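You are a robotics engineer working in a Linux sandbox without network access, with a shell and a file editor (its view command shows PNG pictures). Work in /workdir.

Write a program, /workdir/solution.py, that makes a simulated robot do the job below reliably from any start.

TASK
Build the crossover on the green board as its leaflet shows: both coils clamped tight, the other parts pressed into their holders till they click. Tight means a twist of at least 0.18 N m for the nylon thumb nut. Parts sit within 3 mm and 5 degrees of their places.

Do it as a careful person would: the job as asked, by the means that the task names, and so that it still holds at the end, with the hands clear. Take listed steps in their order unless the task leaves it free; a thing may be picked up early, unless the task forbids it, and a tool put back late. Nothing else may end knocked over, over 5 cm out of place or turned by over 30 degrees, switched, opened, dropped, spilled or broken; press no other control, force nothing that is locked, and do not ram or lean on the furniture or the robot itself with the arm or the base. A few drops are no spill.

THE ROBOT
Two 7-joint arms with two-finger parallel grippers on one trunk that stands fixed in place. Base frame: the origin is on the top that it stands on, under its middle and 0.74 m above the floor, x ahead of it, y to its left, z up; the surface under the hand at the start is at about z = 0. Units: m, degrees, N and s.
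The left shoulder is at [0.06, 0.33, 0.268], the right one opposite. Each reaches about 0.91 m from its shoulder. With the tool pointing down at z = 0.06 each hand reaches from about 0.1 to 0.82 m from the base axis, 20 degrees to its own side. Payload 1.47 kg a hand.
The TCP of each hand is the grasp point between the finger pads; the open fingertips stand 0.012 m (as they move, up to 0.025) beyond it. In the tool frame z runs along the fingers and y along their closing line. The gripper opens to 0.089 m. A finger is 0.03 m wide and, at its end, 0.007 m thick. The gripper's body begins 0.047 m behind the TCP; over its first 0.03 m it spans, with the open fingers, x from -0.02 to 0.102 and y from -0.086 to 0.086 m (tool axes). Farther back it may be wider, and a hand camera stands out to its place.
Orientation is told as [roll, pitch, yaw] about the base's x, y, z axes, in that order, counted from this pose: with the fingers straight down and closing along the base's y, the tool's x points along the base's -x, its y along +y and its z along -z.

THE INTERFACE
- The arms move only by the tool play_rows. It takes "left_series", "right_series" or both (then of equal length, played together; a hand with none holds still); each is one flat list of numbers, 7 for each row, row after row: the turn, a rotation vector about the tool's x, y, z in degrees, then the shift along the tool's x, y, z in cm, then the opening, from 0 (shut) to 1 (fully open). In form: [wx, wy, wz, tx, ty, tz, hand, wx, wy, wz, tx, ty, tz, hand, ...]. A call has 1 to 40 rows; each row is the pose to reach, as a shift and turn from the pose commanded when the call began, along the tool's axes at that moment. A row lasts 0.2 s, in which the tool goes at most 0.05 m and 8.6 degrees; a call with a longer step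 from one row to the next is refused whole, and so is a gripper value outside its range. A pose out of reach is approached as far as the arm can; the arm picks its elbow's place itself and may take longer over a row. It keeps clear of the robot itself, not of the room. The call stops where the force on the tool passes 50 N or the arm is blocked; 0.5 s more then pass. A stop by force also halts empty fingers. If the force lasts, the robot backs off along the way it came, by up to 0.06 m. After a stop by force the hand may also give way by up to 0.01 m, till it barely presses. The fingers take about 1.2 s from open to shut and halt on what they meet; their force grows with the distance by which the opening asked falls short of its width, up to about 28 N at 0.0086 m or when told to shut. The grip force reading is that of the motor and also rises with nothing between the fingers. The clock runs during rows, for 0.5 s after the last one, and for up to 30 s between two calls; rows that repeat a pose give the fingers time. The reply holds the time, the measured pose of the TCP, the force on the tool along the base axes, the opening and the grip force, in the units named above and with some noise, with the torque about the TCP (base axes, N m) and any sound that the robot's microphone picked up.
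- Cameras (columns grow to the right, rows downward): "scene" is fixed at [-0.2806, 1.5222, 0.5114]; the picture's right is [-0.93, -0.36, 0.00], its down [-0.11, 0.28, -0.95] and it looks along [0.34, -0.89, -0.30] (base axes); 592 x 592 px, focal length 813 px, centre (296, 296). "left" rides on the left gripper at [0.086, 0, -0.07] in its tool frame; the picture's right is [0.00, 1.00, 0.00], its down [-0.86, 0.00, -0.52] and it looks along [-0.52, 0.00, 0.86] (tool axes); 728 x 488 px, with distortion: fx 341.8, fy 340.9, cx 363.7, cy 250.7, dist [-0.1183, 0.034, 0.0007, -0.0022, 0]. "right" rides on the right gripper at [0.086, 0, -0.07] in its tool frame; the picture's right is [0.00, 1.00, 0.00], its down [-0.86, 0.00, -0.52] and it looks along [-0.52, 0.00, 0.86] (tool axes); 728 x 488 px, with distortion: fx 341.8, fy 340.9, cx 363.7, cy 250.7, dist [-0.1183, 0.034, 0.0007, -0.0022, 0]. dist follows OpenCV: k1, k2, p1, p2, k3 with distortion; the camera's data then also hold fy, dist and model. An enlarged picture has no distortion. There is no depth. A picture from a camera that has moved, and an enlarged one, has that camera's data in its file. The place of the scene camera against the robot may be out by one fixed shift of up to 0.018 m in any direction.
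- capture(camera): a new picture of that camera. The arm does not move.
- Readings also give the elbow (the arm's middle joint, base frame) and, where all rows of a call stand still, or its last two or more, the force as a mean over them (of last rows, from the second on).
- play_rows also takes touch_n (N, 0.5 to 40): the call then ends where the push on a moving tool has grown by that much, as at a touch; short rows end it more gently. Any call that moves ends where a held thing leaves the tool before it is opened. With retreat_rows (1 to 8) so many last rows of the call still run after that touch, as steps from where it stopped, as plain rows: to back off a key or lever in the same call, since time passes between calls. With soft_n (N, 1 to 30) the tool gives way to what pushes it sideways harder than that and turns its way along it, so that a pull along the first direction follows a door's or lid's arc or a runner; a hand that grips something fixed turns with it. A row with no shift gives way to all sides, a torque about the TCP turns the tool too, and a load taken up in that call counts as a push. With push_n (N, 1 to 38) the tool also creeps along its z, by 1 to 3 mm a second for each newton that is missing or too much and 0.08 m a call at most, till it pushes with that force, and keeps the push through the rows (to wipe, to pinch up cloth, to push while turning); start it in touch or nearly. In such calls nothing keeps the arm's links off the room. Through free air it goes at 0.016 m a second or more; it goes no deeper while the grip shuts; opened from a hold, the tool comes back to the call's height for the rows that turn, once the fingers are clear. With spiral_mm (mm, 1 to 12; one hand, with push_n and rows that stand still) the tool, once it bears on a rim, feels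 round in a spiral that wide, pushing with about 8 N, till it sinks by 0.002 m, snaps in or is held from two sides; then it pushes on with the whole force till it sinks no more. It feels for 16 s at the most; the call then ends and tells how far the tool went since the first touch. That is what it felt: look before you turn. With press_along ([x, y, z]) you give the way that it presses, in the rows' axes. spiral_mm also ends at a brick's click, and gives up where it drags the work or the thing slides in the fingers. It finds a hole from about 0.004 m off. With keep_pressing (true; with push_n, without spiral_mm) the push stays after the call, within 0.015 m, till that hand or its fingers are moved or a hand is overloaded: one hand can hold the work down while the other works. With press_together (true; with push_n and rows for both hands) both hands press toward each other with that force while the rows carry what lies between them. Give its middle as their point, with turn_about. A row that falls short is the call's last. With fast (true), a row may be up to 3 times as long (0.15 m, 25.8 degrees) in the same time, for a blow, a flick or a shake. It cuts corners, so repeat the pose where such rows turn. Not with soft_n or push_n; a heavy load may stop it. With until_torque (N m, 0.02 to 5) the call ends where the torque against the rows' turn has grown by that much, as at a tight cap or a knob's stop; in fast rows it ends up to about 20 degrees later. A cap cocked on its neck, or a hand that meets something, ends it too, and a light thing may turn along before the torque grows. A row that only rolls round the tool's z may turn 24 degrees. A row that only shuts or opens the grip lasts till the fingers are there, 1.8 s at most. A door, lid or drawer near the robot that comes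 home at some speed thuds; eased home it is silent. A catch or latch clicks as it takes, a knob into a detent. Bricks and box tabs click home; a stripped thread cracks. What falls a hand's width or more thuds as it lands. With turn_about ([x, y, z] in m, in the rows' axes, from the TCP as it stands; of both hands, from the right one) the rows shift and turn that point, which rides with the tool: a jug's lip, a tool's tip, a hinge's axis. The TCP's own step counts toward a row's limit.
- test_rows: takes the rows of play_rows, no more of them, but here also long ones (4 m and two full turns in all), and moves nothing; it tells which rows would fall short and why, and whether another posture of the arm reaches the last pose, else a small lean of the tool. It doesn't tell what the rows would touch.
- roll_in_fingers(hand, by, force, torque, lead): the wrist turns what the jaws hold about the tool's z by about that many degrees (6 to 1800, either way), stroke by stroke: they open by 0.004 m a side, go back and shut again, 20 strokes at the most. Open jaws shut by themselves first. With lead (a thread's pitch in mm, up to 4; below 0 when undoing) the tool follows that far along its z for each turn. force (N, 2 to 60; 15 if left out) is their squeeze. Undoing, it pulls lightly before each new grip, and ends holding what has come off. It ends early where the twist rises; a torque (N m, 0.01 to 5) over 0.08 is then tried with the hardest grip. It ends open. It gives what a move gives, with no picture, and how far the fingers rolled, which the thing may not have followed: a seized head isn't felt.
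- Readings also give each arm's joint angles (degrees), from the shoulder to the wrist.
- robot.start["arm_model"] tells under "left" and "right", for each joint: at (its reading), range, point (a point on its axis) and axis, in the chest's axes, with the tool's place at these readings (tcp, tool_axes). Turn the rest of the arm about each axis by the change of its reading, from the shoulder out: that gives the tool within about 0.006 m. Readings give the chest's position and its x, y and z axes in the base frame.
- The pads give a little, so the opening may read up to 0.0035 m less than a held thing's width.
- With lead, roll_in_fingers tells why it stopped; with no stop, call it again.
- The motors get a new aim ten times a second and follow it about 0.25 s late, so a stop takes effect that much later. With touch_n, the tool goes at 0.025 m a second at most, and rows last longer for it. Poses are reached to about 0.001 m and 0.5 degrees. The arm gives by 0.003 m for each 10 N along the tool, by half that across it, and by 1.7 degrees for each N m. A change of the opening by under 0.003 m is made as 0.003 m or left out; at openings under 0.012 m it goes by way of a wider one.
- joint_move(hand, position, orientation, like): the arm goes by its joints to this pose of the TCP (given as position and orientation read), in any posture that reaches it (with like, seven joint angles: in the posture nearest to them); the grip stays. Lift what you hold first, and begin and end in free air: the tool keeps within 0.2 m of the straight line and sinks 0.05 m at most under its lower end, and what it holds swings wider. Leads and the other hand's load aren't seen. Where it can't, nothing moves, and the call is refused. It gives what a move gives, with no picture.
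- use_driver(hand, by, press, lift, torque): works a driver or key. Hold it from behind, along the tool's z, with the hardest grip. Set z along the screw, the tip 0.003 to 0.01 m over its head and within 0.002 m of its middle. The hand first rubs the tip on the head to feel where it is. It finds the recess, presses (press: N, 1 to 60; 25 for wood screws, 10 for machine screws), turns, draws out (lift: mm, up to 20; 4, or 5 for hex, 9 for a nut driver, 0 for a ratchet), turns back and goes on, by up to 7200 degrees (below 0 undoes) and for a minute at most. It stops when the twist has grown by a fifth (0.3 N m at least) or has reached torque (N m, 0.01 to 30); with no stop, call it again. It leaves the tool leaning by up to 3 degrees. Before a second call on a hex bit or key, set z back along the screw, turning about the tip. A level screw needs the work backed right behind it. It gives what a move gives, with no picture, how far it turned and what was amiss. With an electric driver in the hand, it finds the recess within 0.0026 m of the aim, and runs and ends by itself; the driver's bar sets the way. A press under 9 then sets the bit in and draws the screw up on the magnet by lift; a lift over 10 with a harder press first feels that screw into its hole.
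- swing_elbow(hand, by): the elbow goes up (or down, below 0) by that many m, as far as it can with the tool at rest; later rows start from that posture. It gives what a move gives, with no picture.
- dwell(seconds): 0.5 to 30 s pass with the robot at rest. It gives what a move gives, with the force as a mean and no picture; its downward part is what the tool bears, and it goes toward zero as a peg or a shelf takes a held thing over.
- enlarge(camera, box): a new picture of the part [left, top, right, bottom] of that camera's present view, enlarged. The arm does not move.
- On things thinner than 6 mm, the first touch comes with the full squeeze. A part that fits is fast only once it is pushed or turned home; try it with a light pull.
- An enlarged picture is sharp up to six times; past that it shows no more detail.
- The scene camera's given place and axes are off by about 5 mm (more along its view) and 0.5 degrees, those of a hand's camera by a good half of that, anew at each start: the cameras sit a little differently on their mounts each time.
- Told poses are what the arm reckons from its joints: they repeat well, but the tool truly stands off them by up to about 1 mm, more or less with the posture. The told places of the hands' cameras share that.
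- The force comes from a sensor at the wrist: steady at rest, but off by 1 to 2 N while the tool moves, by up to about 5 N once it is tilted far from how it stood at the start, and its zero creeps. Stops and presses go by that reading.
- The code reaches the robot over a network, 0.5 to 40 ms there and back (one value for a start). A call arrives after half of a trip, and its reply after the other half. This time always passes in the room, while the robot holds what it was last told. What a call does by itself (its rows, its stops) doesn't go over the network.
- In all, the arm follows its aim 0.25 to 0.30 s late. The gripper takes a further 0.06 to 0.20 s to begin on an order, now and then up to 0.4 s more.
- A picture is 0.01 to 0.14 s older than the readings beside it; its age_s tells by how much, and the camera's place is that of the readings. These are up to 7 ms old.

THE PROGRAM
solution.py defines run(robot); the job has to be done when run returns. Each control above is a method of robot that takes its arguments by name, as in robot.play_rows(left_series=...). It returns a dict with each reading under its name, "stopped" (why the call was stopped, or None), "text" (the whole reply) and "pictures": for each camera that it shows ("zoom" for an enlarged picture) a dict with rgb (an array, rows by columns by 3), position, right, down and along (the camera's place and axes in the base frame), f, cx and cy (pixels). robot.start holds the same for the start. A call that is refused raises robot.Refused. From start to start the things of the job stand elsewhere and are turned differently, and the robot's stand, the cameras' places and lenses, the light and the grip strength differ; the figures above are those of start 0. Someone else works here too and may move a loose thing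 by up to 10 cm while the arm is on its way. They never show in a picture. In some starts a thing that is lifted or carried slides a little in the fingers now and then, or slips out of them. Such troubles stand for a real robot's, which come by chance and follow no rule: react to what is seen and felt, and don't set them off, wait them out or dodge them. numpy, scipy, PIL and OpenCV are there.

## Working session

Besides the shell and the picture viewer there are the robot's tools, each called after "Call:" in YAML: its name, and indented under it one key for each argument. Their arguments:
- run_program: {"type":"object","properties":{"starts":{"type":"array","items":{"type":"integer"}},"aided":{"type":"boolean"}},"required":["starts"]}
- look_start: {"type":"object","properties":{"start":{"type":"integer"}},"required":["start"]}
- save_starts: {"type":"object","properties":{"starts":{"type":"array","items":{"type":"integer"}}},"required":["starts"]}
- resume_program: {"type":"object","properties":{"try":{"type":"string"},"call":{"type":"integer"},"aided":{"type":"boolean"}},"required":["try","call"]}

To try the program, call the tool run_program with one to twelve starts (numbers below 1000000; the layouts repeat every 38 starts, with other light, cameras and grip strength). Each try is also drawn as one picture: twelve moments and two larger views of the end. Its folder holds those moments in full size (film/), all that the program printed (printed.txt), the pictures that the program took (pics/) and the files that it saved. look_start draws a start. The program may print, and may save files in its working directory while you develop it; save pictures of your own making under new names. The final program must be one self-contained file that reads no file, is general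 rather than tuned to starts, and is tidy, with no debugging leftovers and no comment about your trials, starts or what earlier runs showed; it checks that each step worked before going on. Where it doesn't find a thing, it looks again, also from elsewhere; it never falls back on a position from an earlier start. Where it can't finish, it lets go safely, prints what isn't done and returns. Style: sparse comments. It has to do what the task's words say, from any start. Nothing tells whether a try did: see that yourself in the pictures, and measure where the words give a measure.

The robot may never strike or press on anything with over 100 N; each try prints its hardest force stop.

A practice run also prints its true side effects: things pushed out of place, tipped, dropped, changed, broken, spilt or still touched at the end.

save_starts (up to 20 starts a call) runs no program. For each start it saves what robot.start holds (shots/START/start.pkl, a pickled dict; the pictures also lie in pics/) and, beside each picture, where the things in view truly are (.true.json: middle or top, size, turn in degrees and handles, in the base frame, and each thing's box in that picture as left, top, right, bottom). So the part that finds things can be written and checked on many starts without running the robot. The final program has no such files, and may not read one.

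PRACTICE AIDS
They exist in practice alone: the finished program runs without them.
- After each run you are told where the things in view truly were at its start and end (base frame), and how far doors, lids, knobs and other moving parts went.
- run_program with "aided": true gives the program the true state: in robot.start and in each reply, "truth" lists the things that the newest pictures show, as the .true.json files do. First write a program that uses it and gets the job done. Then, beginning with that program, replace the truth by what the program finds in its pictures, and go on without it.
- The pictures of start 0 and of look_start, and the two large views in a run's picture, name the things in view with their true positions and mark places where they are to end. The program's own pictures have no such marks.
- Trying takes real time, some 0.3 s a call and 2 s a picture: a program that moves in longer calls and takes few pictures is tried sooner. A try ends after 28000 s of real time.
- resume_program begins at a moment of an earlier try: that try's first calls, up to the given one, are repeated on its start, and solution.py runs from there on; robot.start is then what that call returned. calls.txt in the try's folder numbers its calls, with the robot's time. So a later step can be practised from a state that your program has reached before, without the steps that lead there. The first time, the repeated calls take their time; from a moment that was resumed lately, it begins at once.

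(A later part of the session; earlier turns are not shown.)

```bash
cd /workdir && ls -la . src dev runs && cat build.py
```

```text
.:
total 120
drwxr-xr-x  9 agent agent  4096 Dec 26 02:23 .
drwxr-xr-x 22 root  root   4096 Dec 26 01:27 ..
-rw-r--r--  1 agent agent   313 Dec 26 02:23 build.py
drwxr-xr-x  3 agent agent  4096 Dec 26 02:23 dev
-rw-r--r--  1 agent agent    38 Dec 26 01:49 last.sh
-rw-r--r--  1 agent agent   687 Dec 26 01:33 mk.py
-rw-r--r--  1 agent agent   457 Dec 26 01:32 mont.py
drwxr-xr-x  2 agent agent  4096 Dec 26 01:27 pics
drwxr-xr-x 26 agent agent  4096 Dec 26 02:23 runs
drwxr-xr-x 40 agent agent  4096 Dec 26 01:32 shots
-rw-r--r--  1 agent agent 48489 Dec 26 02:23 solution.py
drwxr-xr-x  2 agent agent  4096 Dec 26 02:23 src
drwxr-xr-x  3 agent agent  4096 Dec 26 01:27 start0
-rw-r--r--  1 agent agent   768 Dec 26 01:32 tab.py
-rw-r--r--  1 agent agent  1113 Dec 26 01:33 tab2.py
drwxr-xr-x  2 agent agent  4096 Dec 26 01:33 view
-rw-r--r--  1 agent agent   883 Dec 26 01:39 vl.py
-rw-r--r--  1 agent agent   103 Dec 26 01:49 xb.sh

dev:
total 84
drwxr-xr-x 3 agent agent 4096 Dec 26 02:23 .
drwxr-xr-x 9 agent agent 4096 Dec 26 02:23 ..
-rw-r--r-- 1 agent agent 5024 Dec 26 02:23 aided.py
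-rw-r--r-- 1 agent agent 2990 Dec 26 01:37 base0.py
-rw-r--r-- 1 agent agent  942 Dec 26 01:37 e1.py
-rw-r--r-- 1 agent agent 1772 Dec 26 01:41 e2.py
-rw-r--r-- 1 agent agent 2160 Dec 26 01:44 e3.py
-rw-r--r-- 1 agent agent 1055 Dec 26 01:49 e4.py
-rw-r--r-- 1 agent agent 1867 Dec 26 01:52 e5.py
-rw-r--r-- 1 agent agent 1130 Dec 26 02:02 e6.py
-rw-r--r-- 1 agent agent  460 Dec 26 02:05 e7.py
-rw-r--r-- 1 agent agent 2987 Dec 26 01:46 fitboard.py
-rw-r--r-- 1 agent agent 1409 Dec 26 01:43 kin0.py
drwxr-xr-x 2 agent agent 4096 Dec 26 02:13 layouts
-rw-r--r-- 1 agent agent 1486 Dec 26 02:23 log.py
-rw-r--r-- 1 agent agent 2967 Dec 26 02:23 offline.py
-rw-r--r-- 1 agent agent 2010 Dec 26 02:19 survey0.py
-rw-r--r-- 1 agent agent  501 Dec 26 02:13 truth.py
-rw-r--r-- 1 agent agent 1035 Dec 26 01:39 vis0.py
-rw-r--r-- 1 agent agent 2525 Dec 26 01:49 x0.py

runs:
total 104
drwxr-xr-x 26 agent agent 4096 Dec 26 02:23 .
drwxr-xr-x  9 agent agent 4096 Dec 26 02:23 ..
drwxr-xr-x  3 agent agent 4096 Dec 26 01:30 002_start1
drwxr-xr-x  4 agent agent 4096 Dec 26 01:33 004_start1
drwxr-xr-x  4 agent agent 4096 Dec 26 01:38 005_start1
drwxr-xr-x  4 agent agent 4096 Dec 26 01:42 006_start1
drwxr-xr-x  4 agent agent 4096 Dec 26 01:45 007_start1
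drwxr-xr-x  4 agent agent 4096 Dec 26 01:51 008_start1
drwxr-xr-x  4 agent agent 4096 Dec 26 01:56 009_start1
drwxr-xr-x  4 agent agent 4096 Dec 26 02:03 010_start1
drwxr-xr-x  4 agent agent 4096 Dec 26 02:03 010_start2
drwxr-xr-x  4 agent agent 4096 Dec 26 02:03 010_start5
drwxr-xr-x  4 agent agent 4096 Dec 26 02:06 011_start1
drwxr-xr-x  4 agent agent 4096 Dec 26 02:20 012_start38
drwxr-xr-x  4 agent agent 4096 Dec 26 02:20 012_start39
drwxr-xr-x  4 agent agent 4096 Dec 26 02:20 012_start40
drwxr-xr-x  4 agent agent 4096 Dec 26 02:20 012_start41
drwxr-xr-x  4 agent agent 4096 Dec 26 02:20 012_start42
drwxr-xr-x  4 agent agent 4096 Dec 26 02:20 012_start43
drwxr-xr-x  4 agent agent 4096 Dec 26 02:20 012_start44
drwxr-xr-x  4 agent agent 4096 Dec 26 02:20 012_start45
drwxr-xr-x  4 agent agent 4096 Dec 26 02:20 012_start46
drwxr-xr-x  4 agent agent 4096 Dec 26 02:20 012_start47
drwxr-xr-x  4 agent agent 4096 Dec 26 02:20 012_start48
drwxr-xr-x  4 agent agent 4096 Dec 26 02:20 012_start49
drwxr-xr-x  5 agent agent 4096 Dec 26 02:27 013_start1

src:
total 60
drwxr-xr-x 2 agent agent  4096 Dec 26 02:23 .
drwxr-xr-x 9 agent agent  4096 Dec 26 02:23 ..
-rw-r--r-- 1 agent agent  5422 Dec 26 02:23 a_head.py
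-rw-r--r-- 1 agent agent  7277 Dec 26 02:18 b_arm.py
-rw-r--r-- 1 agent agent  9010 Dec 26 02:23 d_motion.py
-rw-r--r-- 1 agent agent 11305 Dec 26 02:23 e_plan.py
-rw-r--r-- 1 agent agent  8464 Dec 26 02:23 g_build.py
import sys
mode=sys.argv[1]
S=lambda *f:''.join(open('/workdir/'+x).read() for x in f)
if mode=='aided':
    s=S('src/a_head.py','src/b_arm.py','src/d_motion.py','src/e_plan.py','dev/truth.py','dev/log.py','dev/aided.py','src/g_build.py')
open('/workdir/solution.py','w').write(s)
compile(s,'solution.py','exec')
```

```bash
cd /workdir && cat src/a_head.py src/b_arm.py
```

```text
"""Builds the loudspeaker crossover in the order of its leaflet.

Coils and nuts are put on with one hand. The other parts lie on their backs, so one hand
picks each up and holds it upright for the other, which presses it into its holder.
"""
from collections import namedtuple
from dataclasses import dataclass
from itertools import product

import cv2
import numpy as np

X, Y, Z = np.eye(3)
MM = 0.001
OPEN = 0.089

# A part's axes: x along its length, y out of its labelled face, z up as it stands on the board.
Kind = namedtuple('Kind', 'name shape size colour')
LARGE_COIL = Kind('large coil', 'disc', (0.058, 0.058, 0.028), 'coil')
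SMALL_COIL = Kind('small coil', 'disc', (0.044, 0.044, 0.020), 'coil')
NUT = Kind('thumb nut', 'disc', (0.026, 0.026, 0.016), 'white')
WHITE_RESISTOR = Kind('white resistor', 'box', (0.060, 0.014, 0.019), 'white')
GREEN_RESISTOR = Kind('green resistor', 'box', (0.046, 0.012, 0.018), 'green')
PLUG = Kind('plug', 'box', (0.026, 0.014, 0.022), 'orange')
RED_FILM = Kind('red capacitor', 'box', (0.042, 0.022, 0.032), 'red')
YELLOW_FILM = Kind('yellow capacitor', 'box', (0.032, 0.016, 0.026), 'yellow')
BLUE_CAN = Kind('blue capacitor', 'can', (0.030, 0.030, 0.046), 'blue')
BLACK_CAN = Kind('black capacitor', 'can', (0.022, 0.022, 0.036), 'black')

# Places on the board, from the middle of its top; x runs toward the row of the coils.
Step = namedtuple('Step', 'kind label place')
STEPS = [
    Step(LARGE_COIL, 'L1', (0.035, 0.080, 0)),
    Step(SMALL_COIL, 'L2', (0.042, -0.088, 0)),
    Step(NUT, 'L1', (0.035, 0.080, LARGE_COIL.size[2])),
    Step(NUT, 'L2', (0.042, -0.088, SMALL_COIL.size[2])),
    Step(WHITE_RESISTOR, 'R1', (-0.008, -0.008, 0)),
    Step(GREEN_RESISTOR, 'R2', (-0.052, -0.008, 0)),
    Step(PLUG, 'IN', (-0.064, 0.088, 0)),
    Step(PLUG, 'OUT', (-0.056, -0.088, 0)),
    Step(RED_FILM, 'C3', (-0.026, 0.078, 0)),
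    Step(YELLOW_FILM, 'C4', (-0.012, -0.086, 0)),
    Step(BLUE_CAN, 'C1', (0.046, 0.012, 0)),
    Step(BLACK_CAN, 'C2', (0.046, -0.036, 0)),
]
BOARD_TOP = 0.021
BOARD_HALF = (0.079, 0.124)
STUD_OVER_COIL = 0.009
RIM_HEIGHT = {'box': 0.006, 'can': 0.008}
RIM_WIDTH = {'box': 0.0035, 'can': 0.00405}
NUT_TORQUE = 0.25
LEAFLET_LEAN = 26.5
SURVEY_FLOOR = 0.28
MOVES_PER_STEP = 24


class Trouble(Exception):
    """A step went wrong and may be tried again."""


class Stuck(Exception):
    """The job cannot go on."""


@dataclass(eq=False)
class Thing:
    kind: Kind
    pose: np.ndarray
    seated: bool = False
    lost: bool = False


# ---------------------------------------------------------------- geometry

def pose(rotation, position):
    matrix = np.eye(4)
    matrix[:3, :3], matrix[:3, 3] = rotation, position
    return matrix


def shift(vector):
    return pose(np.eye(3), vector)


def turn(degrees):
    return pose(cv2.Rodrigues(np.radians(np.asarray(degrees, float)))[0], 0)


def frame(x, z, position):
    return pose(np.column_stack([x, np.cross(z, x), z]), position)


def heading(degrees):
    return turn(degrees * Z)[:3, 0]


def downward(position, yaw):
    return frame(-heading(yaw), -Z, position)


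def unit(vectors):
    return vectors / np.maximum(np.linalg.norm(vectors, axis=-1, keepdims=True), 1e-12)


def placed(matrix, points):
    return np.asarray(points) @ matrix[:3, :3].T + matrix[:3, 3]


def rotation_of(matrix):
    return np.degrees(cv2.Rodrigues(np.ascontiguousarray(matrix[:3, :3]))[0].ravel())


def from_angles(position, angles):
    roll, pitch, yaw = angles
    return shift(position) @ turn(yaw * Z) @ turn(pitch * Y) @ turn(roll * X) @ downward(0, 0)


def to_angles(tool):
    rest = tool @ downward(0, 0)
    yaw = np.degrees(np.arctan2(rest[1, 0], rest[0, 0]))
    rest = turn(-yaw * Z) @ rest
    roll, pitch = np.degrees(np.arctan2([-rest[1, 2], -rest[2, 0]], [rest[1, 1], rest[0, 0]]))
    return [float(roll), float(pitch), float(yaw)]


inverse = np.linalg.inv
Solid = namedtuple('Solid', 'pose half round')


def block(matrix, size, rounded=False):
    half = np.array(size) / 2
    return Solid(matrix, half, half[0] * rounded)


def solid_of(kind, matrix):
    return block(matrix, kind.size, kind.shape != 'box')


def distances(points, solids):
    """Distance of each point from each solid, zero inside."""
    frames = inverse([solid.pose for solid in solids]).astype(np.float32)
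    radius = np.float32([solid.round for solid in solids])
    core = np.float32([solid.half - (solid.round, solid.round, 0) for solid in solids])
    flat = np.float32(points).reshape(-1, 3)
    x, y, z = (np.maximum(np.abs(flat @ frames[:, i, :3].T + frames[:, i, 3]) - core[:, i], 0) ** 2 for i in range(3))
    return np.sqrt(np.maximum(np.sqrt(x + y) - radius, 0) ** 2 + z).reshape(*np.shape(points)[:-1], len(solids))


def ball_gaps(middles, radii, others, other_radii):
    """Least gap between two sets of balls, for each row of the first."""
    squares = (middles ** 2).sum(2)[..., None] + (others ** 2).sum(2)[:, None] - 2 * middles @ others.transpose(0, 2, 1)
    return ((np.sqrt(np.abs(squares)) - other_radii).min(2) - radii).min(1)


def reach_along(kind, matrix, direction):
    """How far a part extends from its middle in a direction."""
    local = np.abs(direction @ matrix[:3, :3]) * kind.size / 2
    return local.sum() if kind.shape == 'box' else np.hypot(*local[:2]) + local[2]


def grip_width(kind, hold):
    return 2 * reach_along(kind, np.eye(4), hold[:3, 1])


# ---------------------------------------------------------------- the robot

FINGER_HALF = 0.015
CAMERA_MOUNT = pose(np.column_stack([Y, unit(np.array([-0.857, 0, -0.515])), unit(np.array([-0.515, 0, 0.857]))]),
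                    (0.086, 0, -0.07))
TRUNK = [
    block(shift((0, 0, 0.04)), (0.1, 0.1, 0.08), True),
    block(shift((-0.01, 0, 0.1)), (0.17, 0.08, 0.04)),
    block(shift((-0.06, 0, 0.55)) @ turn(-11 * Y), (0.05, 0.05, 0.95), True),
]


def fingertip(width):
    """How far the fingertips stand beyond the TCP at this opening."""
    return np.sqrt(0.055 ** 2 - (width / 2 - 0.0085) ** 2) - 0.0295


def hand_balls(width):
    """Balls (x, y, z, radius) in the tool's frame that cover the hand."""
    tip, side = fingertip(width), width / 2
    half = [(x, side + 0.0035, tip - back, 0.0035)
            for x in (-0.0115, -0.004, 0.004, 0.0115) for back in (0.0035, 0.011)]
    half += [(x, side + 0.007, tip - back, 0.008) for x in (-0.008, 0.008) for back in (0.024, 0.037)]
    half += [(0, side + 0.013, tip - 0.05, 0.015), (0, side + 0.021, -0.048, 0.019), (0, side + 0.021, -0.068, 0.021),
             (0, 0.025, -0.095, 0.04), (0, 0.012, -0.13, 0.044), (0.086, 0.011, -0.068, 0.022)]
    middle = [(0.075, 0, -0.1, 0.02), (0.055, 0, -0.13, 0.02), (0, 0, -0.17, 0.045), (0, 0, -0.22, 0.047),
              (0, 0, -0.26, 0.05)]
    return np.vstack([half, np.multiply(half, (1, -1, 1, 1)), middle])


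class Arm:
    LINK_RADII = np.array([0.062, 0.062, 0.062, 0.066, 0.07, 0.065, 0.06, 0.055, 0.052, 0.052])
    SEEDS = np.radians([(0, 0, swivel, 120, *wrist, 0) for swivel in (0, 25, -25, 55, -55)
                        for wrist in ((0, 55), (160 * np.sign(-swivel or 1), -35))])

    def __init__(self, name, start):
        model, chest = start['arm_model'][name], np.array(start['chest position'])
        self.name = name
        self.axes = unit(np.array(model['axis']))
        self.points = np.array(model['point']) + chest
        self.at = np.radians(model['at'])
        self.low, self.high = np.radians(model['range']).T
        u, _, v = np.linalg.svd(np.transpose(model['tool_axes']))
        self.tool_at = pose(u @ v, np.array(model['tcp']) + chest)
        self.cross = np.cross(np.eye(3), self.axes[:, None])
        self.base = self.points[0] * (1, 1, 0)
        self.side = np.sign(self.base[1])
        self.pedestal = [block(shift(self.base + 0.006 * Z), (0.128, 0.128, 0.012), True),
                         block(shift(self.base + 0.12 * Z), (0.1, 0.1, 0.24), True),
                         block(shift(self.base + (-0.065, 0, 0.03)), (0.06, 0.07, 0.06))]
        self.mount = CAMERA_MOUNT
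        self.load = self.hold = None
        self.read(start)
        self.aim, self.opening = self.tool, min(self.width, OPEN)
        self.rest_pose = downward((0.24, 0.54 * self.side, 0.4), 170 * self.side)
        self.rest = self.postures(self.rest_pose[None])[0][0]

    def read(self, reply):
        self.tool = from_angles(reply[self.name + '_position'], reply[self.name + '_orientation'])
        self.joints = np.radians(reply[self.name + '_joint angles'])
        self.width = reply[self.name + '_grip_width']
        self.force = np.array(reply[self.name + '_contact_force'])

    def forward(self, joints):
        angles = (joints - self.at)[..., None, None]
        turns = np.eye(3) + np.sin(angles) * self.cross + (1 - np.cos(angles)) * (self.cross @ self.cross)
        chain = np.tile(np.eye(4), (len(joints), 1, 1))
        axes, points = np.empty((2, len(joints), 7, 3))
        for i in range(7):
            axes[:, i] = chain[:, :3, :3] @ self.axes[i]
            points[:, i] = chain[:, :3, :3] @ self.points[i] + chain[:, :3, 3]
            chain[:, :3, :3] = chain[:, :3, :3] @ turns[:, i]
            chain[:, :3, 3] = points[:, i] - chain[:, :3, :3] @ self.points[i]
        return chain @ self.tool_at, axes, points

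    @staticmethod
    def least_motion(columns, error):
        error = error * 0.1 / np.maximum(np.linalg.norm(error, axis=1, keepdims=True), 0.1)
        normal = columns.transpose(0, 2, 1) @ columns + 2e-4 * np.eye(6)
        return (columns @ np.linalg.solve(normal, error[..., None]))[..., 0]

    def follow(self, goals, joints, rounds=6):
        """Postures that rows lead to from these, and whether they reach the goals."""
        for _ in range(rounds):
            tools, axes, points = self.forward(joints)
            twist = np.cross(tools[:, :3, :3], goals[:, :3, :3], axis=1).sum(2)
            error = np.hstack([goals[:, :3, 3] - tools[:, :3, 3], 0.1 * twist])
            columns = np.dstack([np.cross(axes, tools[:, None, :3, 3] - points), 0.2 * axes])
            joints = joints + self.least_motion(columns, error)
        return joints, (np.linalg.norm(error, axis=1) < MM) & self.in_range(joints)

    def in_range(self, joints):
        return ((joints > self.low + 0.04) & (joints < self.high - 0.04)).all(-1)

    def postures(self, goals):
        """All postures found for the goals, and the goal that each belongs to."""
        lines, line_of = np.unique(goals[:, :3, 2:].round(5) + 0.0, axis=0, return_inverse=True)
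        seeds = len(self.SEEDS)
        lines, joints = np.repeat(lines, seeds, 0), np.tile(self.SEEDS, (len(lines), 1))
        wrist = lines[..., 1] - 0.25 * lines[..., 0] - self.base
        joints[:, 0] = np.arctan2(wrist[:, 1], wrist[:, 0]) * self.axes[0, 2] - joints[:, 2]
        for _ in range(20):
            tools, axes, points = self.forward(joints)
            pointing = tools[:, None, :3, 2]
            error = np.hstack([lines[..., 1] - tools[:, :3, 3], 0.2 * (lines[..., 0] - pointing[:, 0])])
            columns = np.dstack([np.cross(axes, tools[:, None, :3, 3] - points), 0.2 * np.cross(axes, pointing)])
            columns[:, 2] = 0
            joints = joints + self.least_motion(columns, error)
        index = np.repeat(np.arange(len(goals)), seeds)
        rows = line_of.ravel()[index] * seeds + np.tile(np.arange(seeds), len(goals))
        have, want, joints = tools[rows, :3, 0], goals[index, :3, 0], joints[rows]
        joints[:, 6] += np.arctan2((np.cross(have, want) * axes[rows, 6]).sum(1), (have * want).sum(1))
        joints = (joints + np.pi) % (2 * np.pi) - np.pi
        found = (np.linalg.norm(error[rows], axis=1) < 0.5 * MM) & self.in_range(joints)
        return joints[found], index[found]

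    def balls(self, joints, width):
        """Middles and radii of balls that cover the links (first) and the hand."""
        tools, axes, points = self.forward(joints)
        shoulder, elbow, wrist = points[:, 1], points[:, 3], points[:, 5]
        bend = wrist + axes[:, 4] * ((elbow - wrist) * axes[:, 4]).sum(1, keepdims=True) * 0.72
        links = [shoulder + (points[:, 2] - shoulder) * part for part in (0, 0.27, 0.54, 0.8)] + [elbow]
        links += [(elbow + bend) / 2] + [bend + (wrist - bend) * part for part in (0, 0.33, 0.67, 1)]
        hand = hand_balls(width)
        if self.load:
            hand = np.vstack([hand, [*inverse(self.hold)[:3, 3], np.linalg.norm(self.load.kind.size) / 2]])
        middles = hand[:, :3] @ tools[:, :3, :3].transpose(0, 2, 1) + tools[:, None, :3, 3]
        return np.hstack([np.stack(links, 1), middles]), np.r_[self.LINK_RADII, hand[:, 3]]
```

```bash
cd /workdir && cat src/d_motion.py src/e_plan.py
```

```text
# ---------------------------------------------------------------- moving without collisions

Way = namedtuple('Way', 'cost arm joints hover goal')
HOVER = 0.085
TRANSIT_GAP = 0.02


def board_solids(board):
    solids = [block(board @ shift(-BOARD_TOP / 2 * Z), (0.202, 0.286, BOARD_TOP))]
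    for kind, _, place in STEPS:
        if kind.shape != 'disc':
            rim, height = 2 * RIM_WIDTH[kind.shape], RIM_HEIGHT[kind.shape]
            size = (kind.size[1] + rim, kind.size[0] + rim, 2 * height)
            solids.append(block(board @ shift(place), size, kind.shape == 'can'))
        elif kind is not NUT:
            solids.append(block(board @ shift(place), (0.006, 0.006, 2 * (kind.size[2] + STUD_OVER_COIL)), True))
    return solids


def leaflet_solids(foot):
    return [block(foot @ turn(LEAFLET_LEAN * Y) @ shift((0.003, 0, 0.149)), (0.016, 0.43, 0.31)),
            block(foot @ shift((0.14, 0, 0.08)), (0.12, 0.42, 0.16))]


class Mover:
    def __init__(self, robot):
        self.robot = robot
        self.arms = [Arm(name, robot.start) for name in ('left', 'right')]
        self.things, self.scenery, self.barred, self.board = [], [], [], None
        self.floor = SURVEY_FLOOR

    def other(self, arm):
        return self.arms[arm is self.arms[0]]

    def solids(self, skip=None):
        loads = [arm.load for arm in self.arms]
        solids = TRUNK + self.arms[0].pedestal + self.arms[1].pedestal + self.scenery
        solids += [solid_of(thing.kind, thing.pose) for thing in self.things if thing not in (skip, *loads)]
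        return solids + (board_solids(self.board) if self.board is not None else [])

    def gaps(self, arm, joints, width, skip=None, neighbour=None):
        """Least distance of the arm from anything around it, and from the table."""
        middles, radii = arm.balls(joints, width)
        links = len(arm.LINK_RADII)
        other = self.other(arm)
        others, other_radii = neighbour or other.balls(other.rest[None], OPEN)
        lowest = (middles[..., 2] - radii).min(initial=1)
        solids = [solid for solid in self.solids(skip) if solid.pose[2, 3] + np.linalg.norm(solid.half) > lowest - 0.04]
        gaps = [(distances(middles[:, 2:], solids).min(2) - radii[2:]).min(1),
                ball_gaps(middles[:, links:], radii[links:], middles[:, :4], radii[:4]),
                ball_gaps(middles[:, radii > 0.004], radii[radii > 0.004],
                          others[:, other_radii > 0.004], other_radii[other_radii > 0.004])]
        return np.min(gaps, 0), (middles[..., 2] - radii)[:, links - 1:].min(1) - self.floor

    def ways(self, arm, goals, width, back=HOVER, skip=None, neighbour=None, straight=False):
        """For each goal, the best way to come to it from a hover pose; None where there is none."""
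        goals = np.array(goals)
        away = unit((0 if straight else Z) - goals[:, :3, 2]) * back
        joints, index = arm.postures(goals)
        for barred in self.barred:
            differs = np.abs((goals[index] - barred) * (1, 1, 1, 30)).max((1, 2)) > 0.3
            joints, index = joints[differs], index[differs]
        cost = 0.6 * np.abs(joints[:, 2]) + 0.4 * np.abs(joints[:, 4]) + 2 * np.maximum(0.9 - joints[:, 3], 0)
        load, arm.load = arm.load, None
        for part in (0, 0.15, 0.5, 1) if back else (0,):
            if not len(index):
                break
            stops = goals[index]
            stops[:, :3, 3] += away[index] * part
            joints, reached = arm.follow(stops, joints, 4 if part else 1)
            gap, height = self.gaps(arm, joints, width, skip or load, neighbour)
            cost += 25 * np.maximum(0.012 - gap, 0)
            keep = reached & (gap > 1.5 * MM) & (height > 0.5 * MM)
            joints, index, cost = joints[keep], index[keep], cost[keep]
        arm.load = load
        cost += 0.15 * np.abs(joints - arm.joints).max(1, initial=0)
        ways = [None] * len(goals)
        for k in np.argsort(-cost):
            i = index[k]
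            ways[i] = Way(cost[k], arm, joints[k], shift(away[i]) @ goals[i], goals[i])
        return ways

    def best_way(self, *arguments, **options):
        return min(filter(None, self.ways(*arguments, **options)), key=lambda way: way.cost, default=None)

    def passable(self, arm, start, end, neighbour):
        sweep = (np.abs(end - start) * (0.7, 0.7, 0.4, 0.5, 0.3, 0.3, 0.12)).max()
        parts = np.linspace(0, 1, int(sweep / 0.02) + 3)
        path = start + parts[:, None] * (end - start)
        places = arm.forward(path)[0][:, :3, 3]
        line = places[0] + parts[:, None] * (places[-1] - places[0])
        if np.linalg.norm(places - line, axis=1).max() > 0.17 or places[:, 2].min() < line[:, 2].min() - 0.04:
            return False
        gap = np.minimum(*self.gaps(arm, path, arm.width, neighbour=neighbour))
        near_ends = np.minimum(gap[0] + 0.1 * sweep * parts, gap[-1] + 0.1 * sweep * (1 - parts)) - 3 * MM
        return (gap >= np.minimum(near_ends, TRANSIT_GAP)).all()

    def route(self, arm, end):
        """Postures that lead to the given one along clear, straight lines of the joints."""
        start, other = arm.joints, self.other(arm)
        neighbour = other.balls(other.joints[None], other.width)
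        if self.passable(arm, start, end, neighbour):
            return [end]
        random = np.random.default_rng(0)
        along, raised, astray = random.random((3, 200, 1))
        vias = start + (0.2 + 0.6 * along) * (end - start)
        vias[:, 1:6] += raised * (arm.rest - vias)[:, 1:6]
        vias += random.normal(0, 0.6, vias.shape) * astray ** 2
        vias = vias[arm.in_range(vias) & (np.minimum(*self.gaps(arm, vias, arm.width, None, neighbour)) > 0.035)]
        vias = sorted(vias, key=lambda via: np.linalg.norm(via - start) + np.linalg.norm(end - via))
        outward, inward = [], []
        for via in vias[:120]:
            leaves, arrives = self.passable(arm, start, via, neighbour), self.passable(arm, via, end, neighbour)
            if leaves and arrives:
                return [via, end]
            outward += [via] * bool(leaves)
            inward += [via] * bool(arrives)
        for first, second in product(outward[:10], inward[:10]):
            if self.passable(arm, first, second, neighbour):
                return [first, second, end]
        raise Trouble(f'no clear route for the {arm.name} arm')

    def call(self, control, **arguments):
        try:
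            reply = getattr(self.robot, control)(**arguments)
        except self.robot.Refused as refusal:
            raise Trouble(f'{control} was refused: {refusal}') from None
        for arm in self.arms:
            arm.read(reply)
        return reply

    def check_load(self, arm):
        if arm.load and arm.width < grip_width(arm.load.kind, arm.hold) - 5 * MM:
            thing, arm.load = arm.load, None
            thing.pose, thing.lost = arm.tool @ inverse(arm.hold), True
            raise Trouble(f'the {thing.kind.name} slipped out of the {arm.name} hand')

    def travel(self, arm, joints, goal):
        for via in self.route(arm, joints):
            tool = goal if via is joints else arm.forward(via[None])[0][0]
            reply = self.call('joint_move', hand=arm.name, position=tool[:3, 3].tolist(),
                              orientation=to_angles(tool), like=np.degrees(via).tolist())
            arm.aim = arm.tool if reply['stopped'] else tool
            if reply['stopped']:
                self.grip(arm, arm.opening)
                raise Trouble(f'the {arm.name} arm was stopped: {reply["stopped"]}')
            self.check_load(arm)

    def park(self, arm):
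        if np.abs(arm.joints - arm.rest).max() > 0.15:
            self.travel(arm, arm.rest, arm.rest_pose)

    def hover(self, way):
        if not self.other(way.arm).load:
            self.park(self.other(way.arm))
        self.travel(way.arm, way.joints, way.hover)

    def move(self, arm, goal, step=0.04, pause=0, **feel):
        change = inverse(arm.aim) @ goal
        spin, way = rotation_of(change), change[:3, 3]
        count = int(np.clip(np.ceil(max(np.linalg.norm(way) / step, np.linalg.norm(spin) / 8)), 1, 40 - pause))
        parts = np.minimum(np.arange(1, count + pause + 1) / count, 1)
        rows = [float(value) for part in parts for value in (*spin * part, *way * 100 * part, arm.opening / OPEN)]
        reply = self.call('play_rows', **{arm.name + '_series': rows}, **feel)
        arm.aim = arm.tool if reply['stopped'] or 'push_n' in feel else goal
        self.check_load(arm)
        return reply

    def move_freely(self, arm, goal):
        reply = self.move(arm, goal)
        if reply['stopped'] or np.linalg.norm((arm.tool - goal)[:3, 3]) > 4 * MM:
            if arm.load:
                self.grip(arm, arm.opening)
            raise Trouble(f'the {arm.name} hand fell short: {reply["stopped"]}')

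    def grip(self, arm, opening):
        arm.opening = min(opening, OPEN)
        self.move(arm, arm.aim)


# ---------------------------------------------------------------- choosing grasps

Pick = namedtuple('Pick', 'way hold')
PLAY = 0.014
TABLE_GAP = 0.0015
EXCHANGE_GAP = 0.003
EXCHANGE_PLACES = [(0.28, 0, 0.21), (0.24, 0, 0.25), (0.3, 0, 0.34)]


def seat_pose(board, step):
    return board @ frame(Y, Z, np.add(step.place, step.kind.size[2] / 2 * Z))


def spins(kind):
    """Turns about its own axis that leave a part as it is."""
    return [turn(yaw * Z) for yaw in (range(0, 360, 20) if kind.shape != 'box' else [0])]


def top_holds(kind, height=0.0):
    """Holds from above for seating a part, with the fingertips at least this far over its foot."""
    least = {'disc': 0.002 if kind is NUT else 0.005, 'box': 0.009, 'can': 0.016}[kind.shape]
    tcp = max(least, height) - kind.size[2] / 2 + fingertip(kind.size[1])
    return [frame(side * X, -Z, tcp * Z) for side in ((1, -1) if kind.shape == 'box' else (1,))]


def is_long(kind):
    """Whether a finger of one hand fits between the other's fingers on the part's ends."""
    return kind.size[0] > 2 * FINGER_HALF + 0.01


def side_hold(kind, face):
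    """Hold on the ends of a lying part that leaves its top free for the other hand."""
    length, depth, height = kind.size
    covered = height / 2 + 0.008 if is_long(kind) else height / 2 + (0.003 if kind.shape == 'can' else -0.002)
    tcp = face * (fingertip(length) + TABLE_GAP - depth / 2) * Y + (covered - height / 2 - FINGER_HALF) * Z
    return frame(-Z, -face * Y, tcp)


def held_from_above(kind, hold):
    """Whether a part can be seated as it is held, without the fingers meeting the rim."""
    tips = placed(hold, [(side * FINGER_HALF, 0, fingertip(kind.size[1])) for side in (1, -1)])[:, 2] + kind.size[2] / 2
    return (hold[2, 2] < -0.96 and abs(hold[1, 1]) > 0.95 and abs(hold[0, 3]) < 0.01
            and tips.min() > RIM_HEIGHT.get(kind.shape, -0.001) + 0.001 and tips.mean() < kind.size[2] - 0.005)


def plain_hold(kind, hold):
    """The same hold, told in the axes that are usual for a round part held from above."""
    if kind.shape == 'disc' and hold[2, 2] > 0:
        hold = turn(180 * X) @ hold
    if kind.shape != 'box' and hold[2, 2] < -0.9:
        hold = turn(-np.degrees(np.arctan2(hold[1, 0], hold[0, 0])) * Z) @ hold
    return hold


def settled(kind, matrix, floor):
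    """A pose laid flat on the face that is nearest to facing down."""
    up = np.argmax(np.abs(matrix[2, :3]))
    if kind.shape != 'box':
        axis = matrix[:3, 2] * (np.sign(matrix[2, 2]) if kind.shape == 'disc' and up == 2 else 1)
        level = unit(axis * (1, 1, 0))
        flat = frame(X, Z * np.sign(axis[2]), 0) if up == 2 else frame(np.cross(Z, level), level, 0)
    else:
        rising = matrix[:3, up] * np.sign(matrix[2, up])
        flat = turn(unit(np.cross(rising, Z)) * np.degrees(np.arccos(min(rising[2], 1)))) @ matrix
    return pose(flat[:3, :3], (*matrix[:2, 3], floor + reach_along(kind, flat, Z)))


def taker_holds(kind, hold):
    """Holds from above that keep clear of the fingers that have the part now."""
    if abs(hold[0, 1]) < 0.95 or hold[2, 0] > -0.9 or kind.shape == 'disc':
        return []
    tip = fingertip(kind.size[0])
    edge = placed(hold, [(-FINGER_HALF, 0, tip), (-FINGER_HALF, 0, tip - kind.size[1] - 0.015)])
    height = 0 if is_long(kind) else edge[:, 2].max() + kind.size[2] / 2 + EXCHANGE_GAP
    holds = top_holds(kind, height) if height < kind.size[2] - 0.007 else []
    return holds + [turn(180 * Z) @ hold for hold in holds if kind.shape == 'can']


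def loose_grasps(thing, tilt):
    """Tool poses that close on a part along one of its level axes, tilted about that axis."""
    kind, grasps = thing.kind, []
    level = [axis for axis in thing.pose[:3, :3].T if abs(axis[2]) < 0.5]
    if kind.shape != 'box' and abs(thing.pose[2, 2]) > 0.8:
        level = [heading(yaw) for yaw in range(0, 180, 20)]
    foot = thing.pose[2, 3] - reach_along(kind, thing.pose, Z)
    for axis, side in product(level, (1, -1)):
        closing = side * unit(axis * (1, 1, 0))
        across = np.cross(Z, closing)
        tool = frame(across, -Z, 0) @ turn(tilt * Y)
        lean = np.sign(tilt) or 1
        corner = (-lean * FINGER_HALF, 0, fingertip(2 * reach_along(kind, thing.pose, closing)))
        spot = thing.pose[:3, 3] * (1, 1, 0) + (foot + TABLE_GAP) * Z - lean * across * FINGER_HALF * (1 - abs(tilt) / 45)
        grasps.append(shift(spot - placed(tool, corner)) @ tool)
    return grasps


def resting_poses(kind):
    """Ways to lie on the table from which a part can be taken on to its place."""
    if kind.shape == 'disc':
        return [np.eye(4), turn(180 * X)]
    return [turn(90 * X), turn(-90 * X), np.eye(4)]


class Planner(Mover):
    def seating(self, arm, hold, step):
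        seat = seat_pose(self.board, step)
        goals = [seat @ spin @ hold for spin in spins(step.kind)]
        return self.best_way(arm, goals, step.kind.size[1] + 0.008, straight=True)

    def seaters(self, step):
        """The holds with which each arm can seat the step's part, and how awkward that is."""
        ways = [(self.seating(arm, hold, step), hold) for arm in self.arms for hold in top_holds(step.kind)]
        return [Pick(way, hold) for way, hold in ways if way]

    def onward_picks(self, thing, poses, seaters):
        """For each pose of a part, the best pick that needs no stop on the table afterwards."""
        kind, best = thing.kind, [None] * len(poses)
        upright = poses[0][2, 2] > 0.98
        face = np.sign(poses[0][2, 1])
        if upright:
            options = [(way.arm, way.cost, spin, hold) for way, hold in seaters for spin in spins(kind)]
        elif abs(poses[0][2, 1]) > 0.98 and kind.shape != 'disc':
            options = [(self.other(way.arm), way.cost, np.eye(4), side_hold(kind, face)) for way, _ in seaters]
        else:
            return best
        for arm in self.arms:
            mine = [(i, *option[1:]) for i in range(len(poses)) for option in options if option[0] is arm]
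            if not mine:
                continue
            goals = [poses[i] @ spin @ hold for i, _, spin, hold in mine]
            ways = self.ways(arm, goals, kind.size[upright * 1] + PLAY, skip=thing)
            for way, (i, later, _, hold) in zip(ways, mine):
                if way and (best[i] is None or way.cost + later < best[i].way.cost):
                    best[i] = Pick(way._replace(cost=way.cost + later), hold)
        return best

    def laying(self, arm, thing, hold, seaters):
        """A way to lay a held part on the table so that it can be taken on from there."""
        kind, width = thing.kind, grip_width(thing.kind, hold)
        hand = hand_balls(width)[:16]
        for spot, rest in product(self.free_spots(thing), resting_poses(kind)):
            tool = rest @ hold
            if abs(tool[2, 1]) > 0.3 or tool[2, 2] > -0.35:
                continue
            height = max(reach_along(kind, rest, Z), TABLE_GAP - (placed(tool, hand[:, :3])[:, 2] - hand[:, 3]).min())
            turns = [shift(spot) @ turn(yaw * Z) for yaw in range(0, 360, 30)]
            ways = self.ways(arm, [turned @ shift(height * Z) @ tool for turned in turns], width + PLAY, skip=thing)
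            lying = shift(reach_along(kind, rest, Z) * Z) @ (np.eye(4) if kind.shape == 'disc' else rest)
            pairs = [(way, turned @ lying) for way, turned in zip(ways, turns) if way]
            if kind.shape == 'disc':
                pairs = sorted(pairs, key=lambda pair: pair[0].cost)[:1]
            if pairs and not seaters:
                return pairs[0][0]
            picks = self.onward_picks(thing, [lies for _, lies in pairs], seaters) if pairs else []
            rated = [(way.cost + pick.way.cost, way) for (way, _), pick in zip(pairs, picks) if pick]
            if rated:
                return min(rated, key=lambda pair: pair[0])[1]
        return None

    def free_spots(self, thing):
        spots = self.bare_table()
        room = distances(spots, self.solids(thing)).min(1) - np.linalg.norm(thing.kind.size) / 2
        awkward = sum(np.maximum(np.abs(np.linalg.norm(spots - arm.base, axis=1) - 0.45) - 0.17, 0) for arm in self.arms)
        merit = np.minimum(room, 0.05) - 0.3 * awkward
        chosen = []
        for i in np.argsort(-merit):
            if room[i] > 0.015 and all(np.linalg.norm(spots[i] - spot) > 0.07 for spot in chosen):
                chosen.append(spots[i])
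        return chosen[:8]

    def relay_pick(self, thing, seaters):
        """A pick after which the part can be laid down where it is easier to take."""
        for tilt in (0, 15, -15, 30, -28, 45, 62):
            picks = []
            for arm, grasp in product(self.arms, loose_grasps(thing, tilt)):
                hold = inverse(thing.pose) @ grasp
                way = self.ways(arm, [grasp], grip_width(thing.kind, hold) + PLAY, skip=thing)[0]
                picks += [Pick(way, hold)] * bool(way)
            for pick in sorted(picks, key=lambda pick: pick.way.cost)[:4]:
                if self.laying(pick.way.arm, thing, pick.hold, seaters):
                    return pick
        return None

    def regrasp(self, thing, planned, hold):
        """The planned grasp on the part as it is seen now; None if it lies otherwise than thought."""
        poses = [thing.pose @ spin for spin in (spins(thing.kind) if abs(thing.pose[2, 2]) > 0.98 else [np.eye(4)])]
        goal = max((part @ hold for part in poses), key=lambda goal: (goal * planned)[:3, :3].sum())
        change = inverse(planned) @ goal
        return goal if np.linalg.norm(change[:3, 3]) < 0.02 and np.linalg.norm(rotation_of(change)) < 20 else None

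    def can_descend(self, arm, goal, thing):
        joints, reached = arm.follow(goal[None], arm.joints[None], 10)
        gap, height = self.gaps(arm, joints, arm.opening, thing)
        return reached[0] and gap[0] > 0 and height[0] > 0

    def exchange(self, giver, holds):
        """Ways for both arms to meet with the part upright between them."""
        taker, kind = self.other(giver), giver.load.kind
        for place in EXCHANGE_PLACES:
            parts = [shift(place) @ turn(yaw * Z) for yaw in range(0, 360, 15)]
            parts = [part for part in parts if (part @ giver.hold)[1, 2] * giver.side < -0.6]
            offers = self.ways(giver, [part @ giver.hold for part in parts], giver.width + PLAY, 0.06, straight=True)
            offers = [(way, part) for way, part in zip(offers, parts) if way]
            for offer, part in sorted(offers, key=lambda pair: pair[0].cost)[:3]:
                joints = giver.follow(offer.goal[None], offer.joints[None])[0]
                middles, radii = giver.balls(joints, giver.width)
                far = np.linalg.norm(middles[0] - place, axis=1) > 0.13
                for hold in holds:
                    back = kind.size[2] / 2 - hold[2, 3] + fingertip(kind.size[1]) + 0.03
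                    take = self.ways(taker, [part @ hold], kind.size[1] + PLAY, back,
                                     neighbour=(middles[:, far], radii[far]), straight=True)[0]
                    if take:
                        return offer._replace(joints=joints[0], hover=offer.goal), Pick(take, hold)
        raise Trouble('the hands find no place to meet')
```

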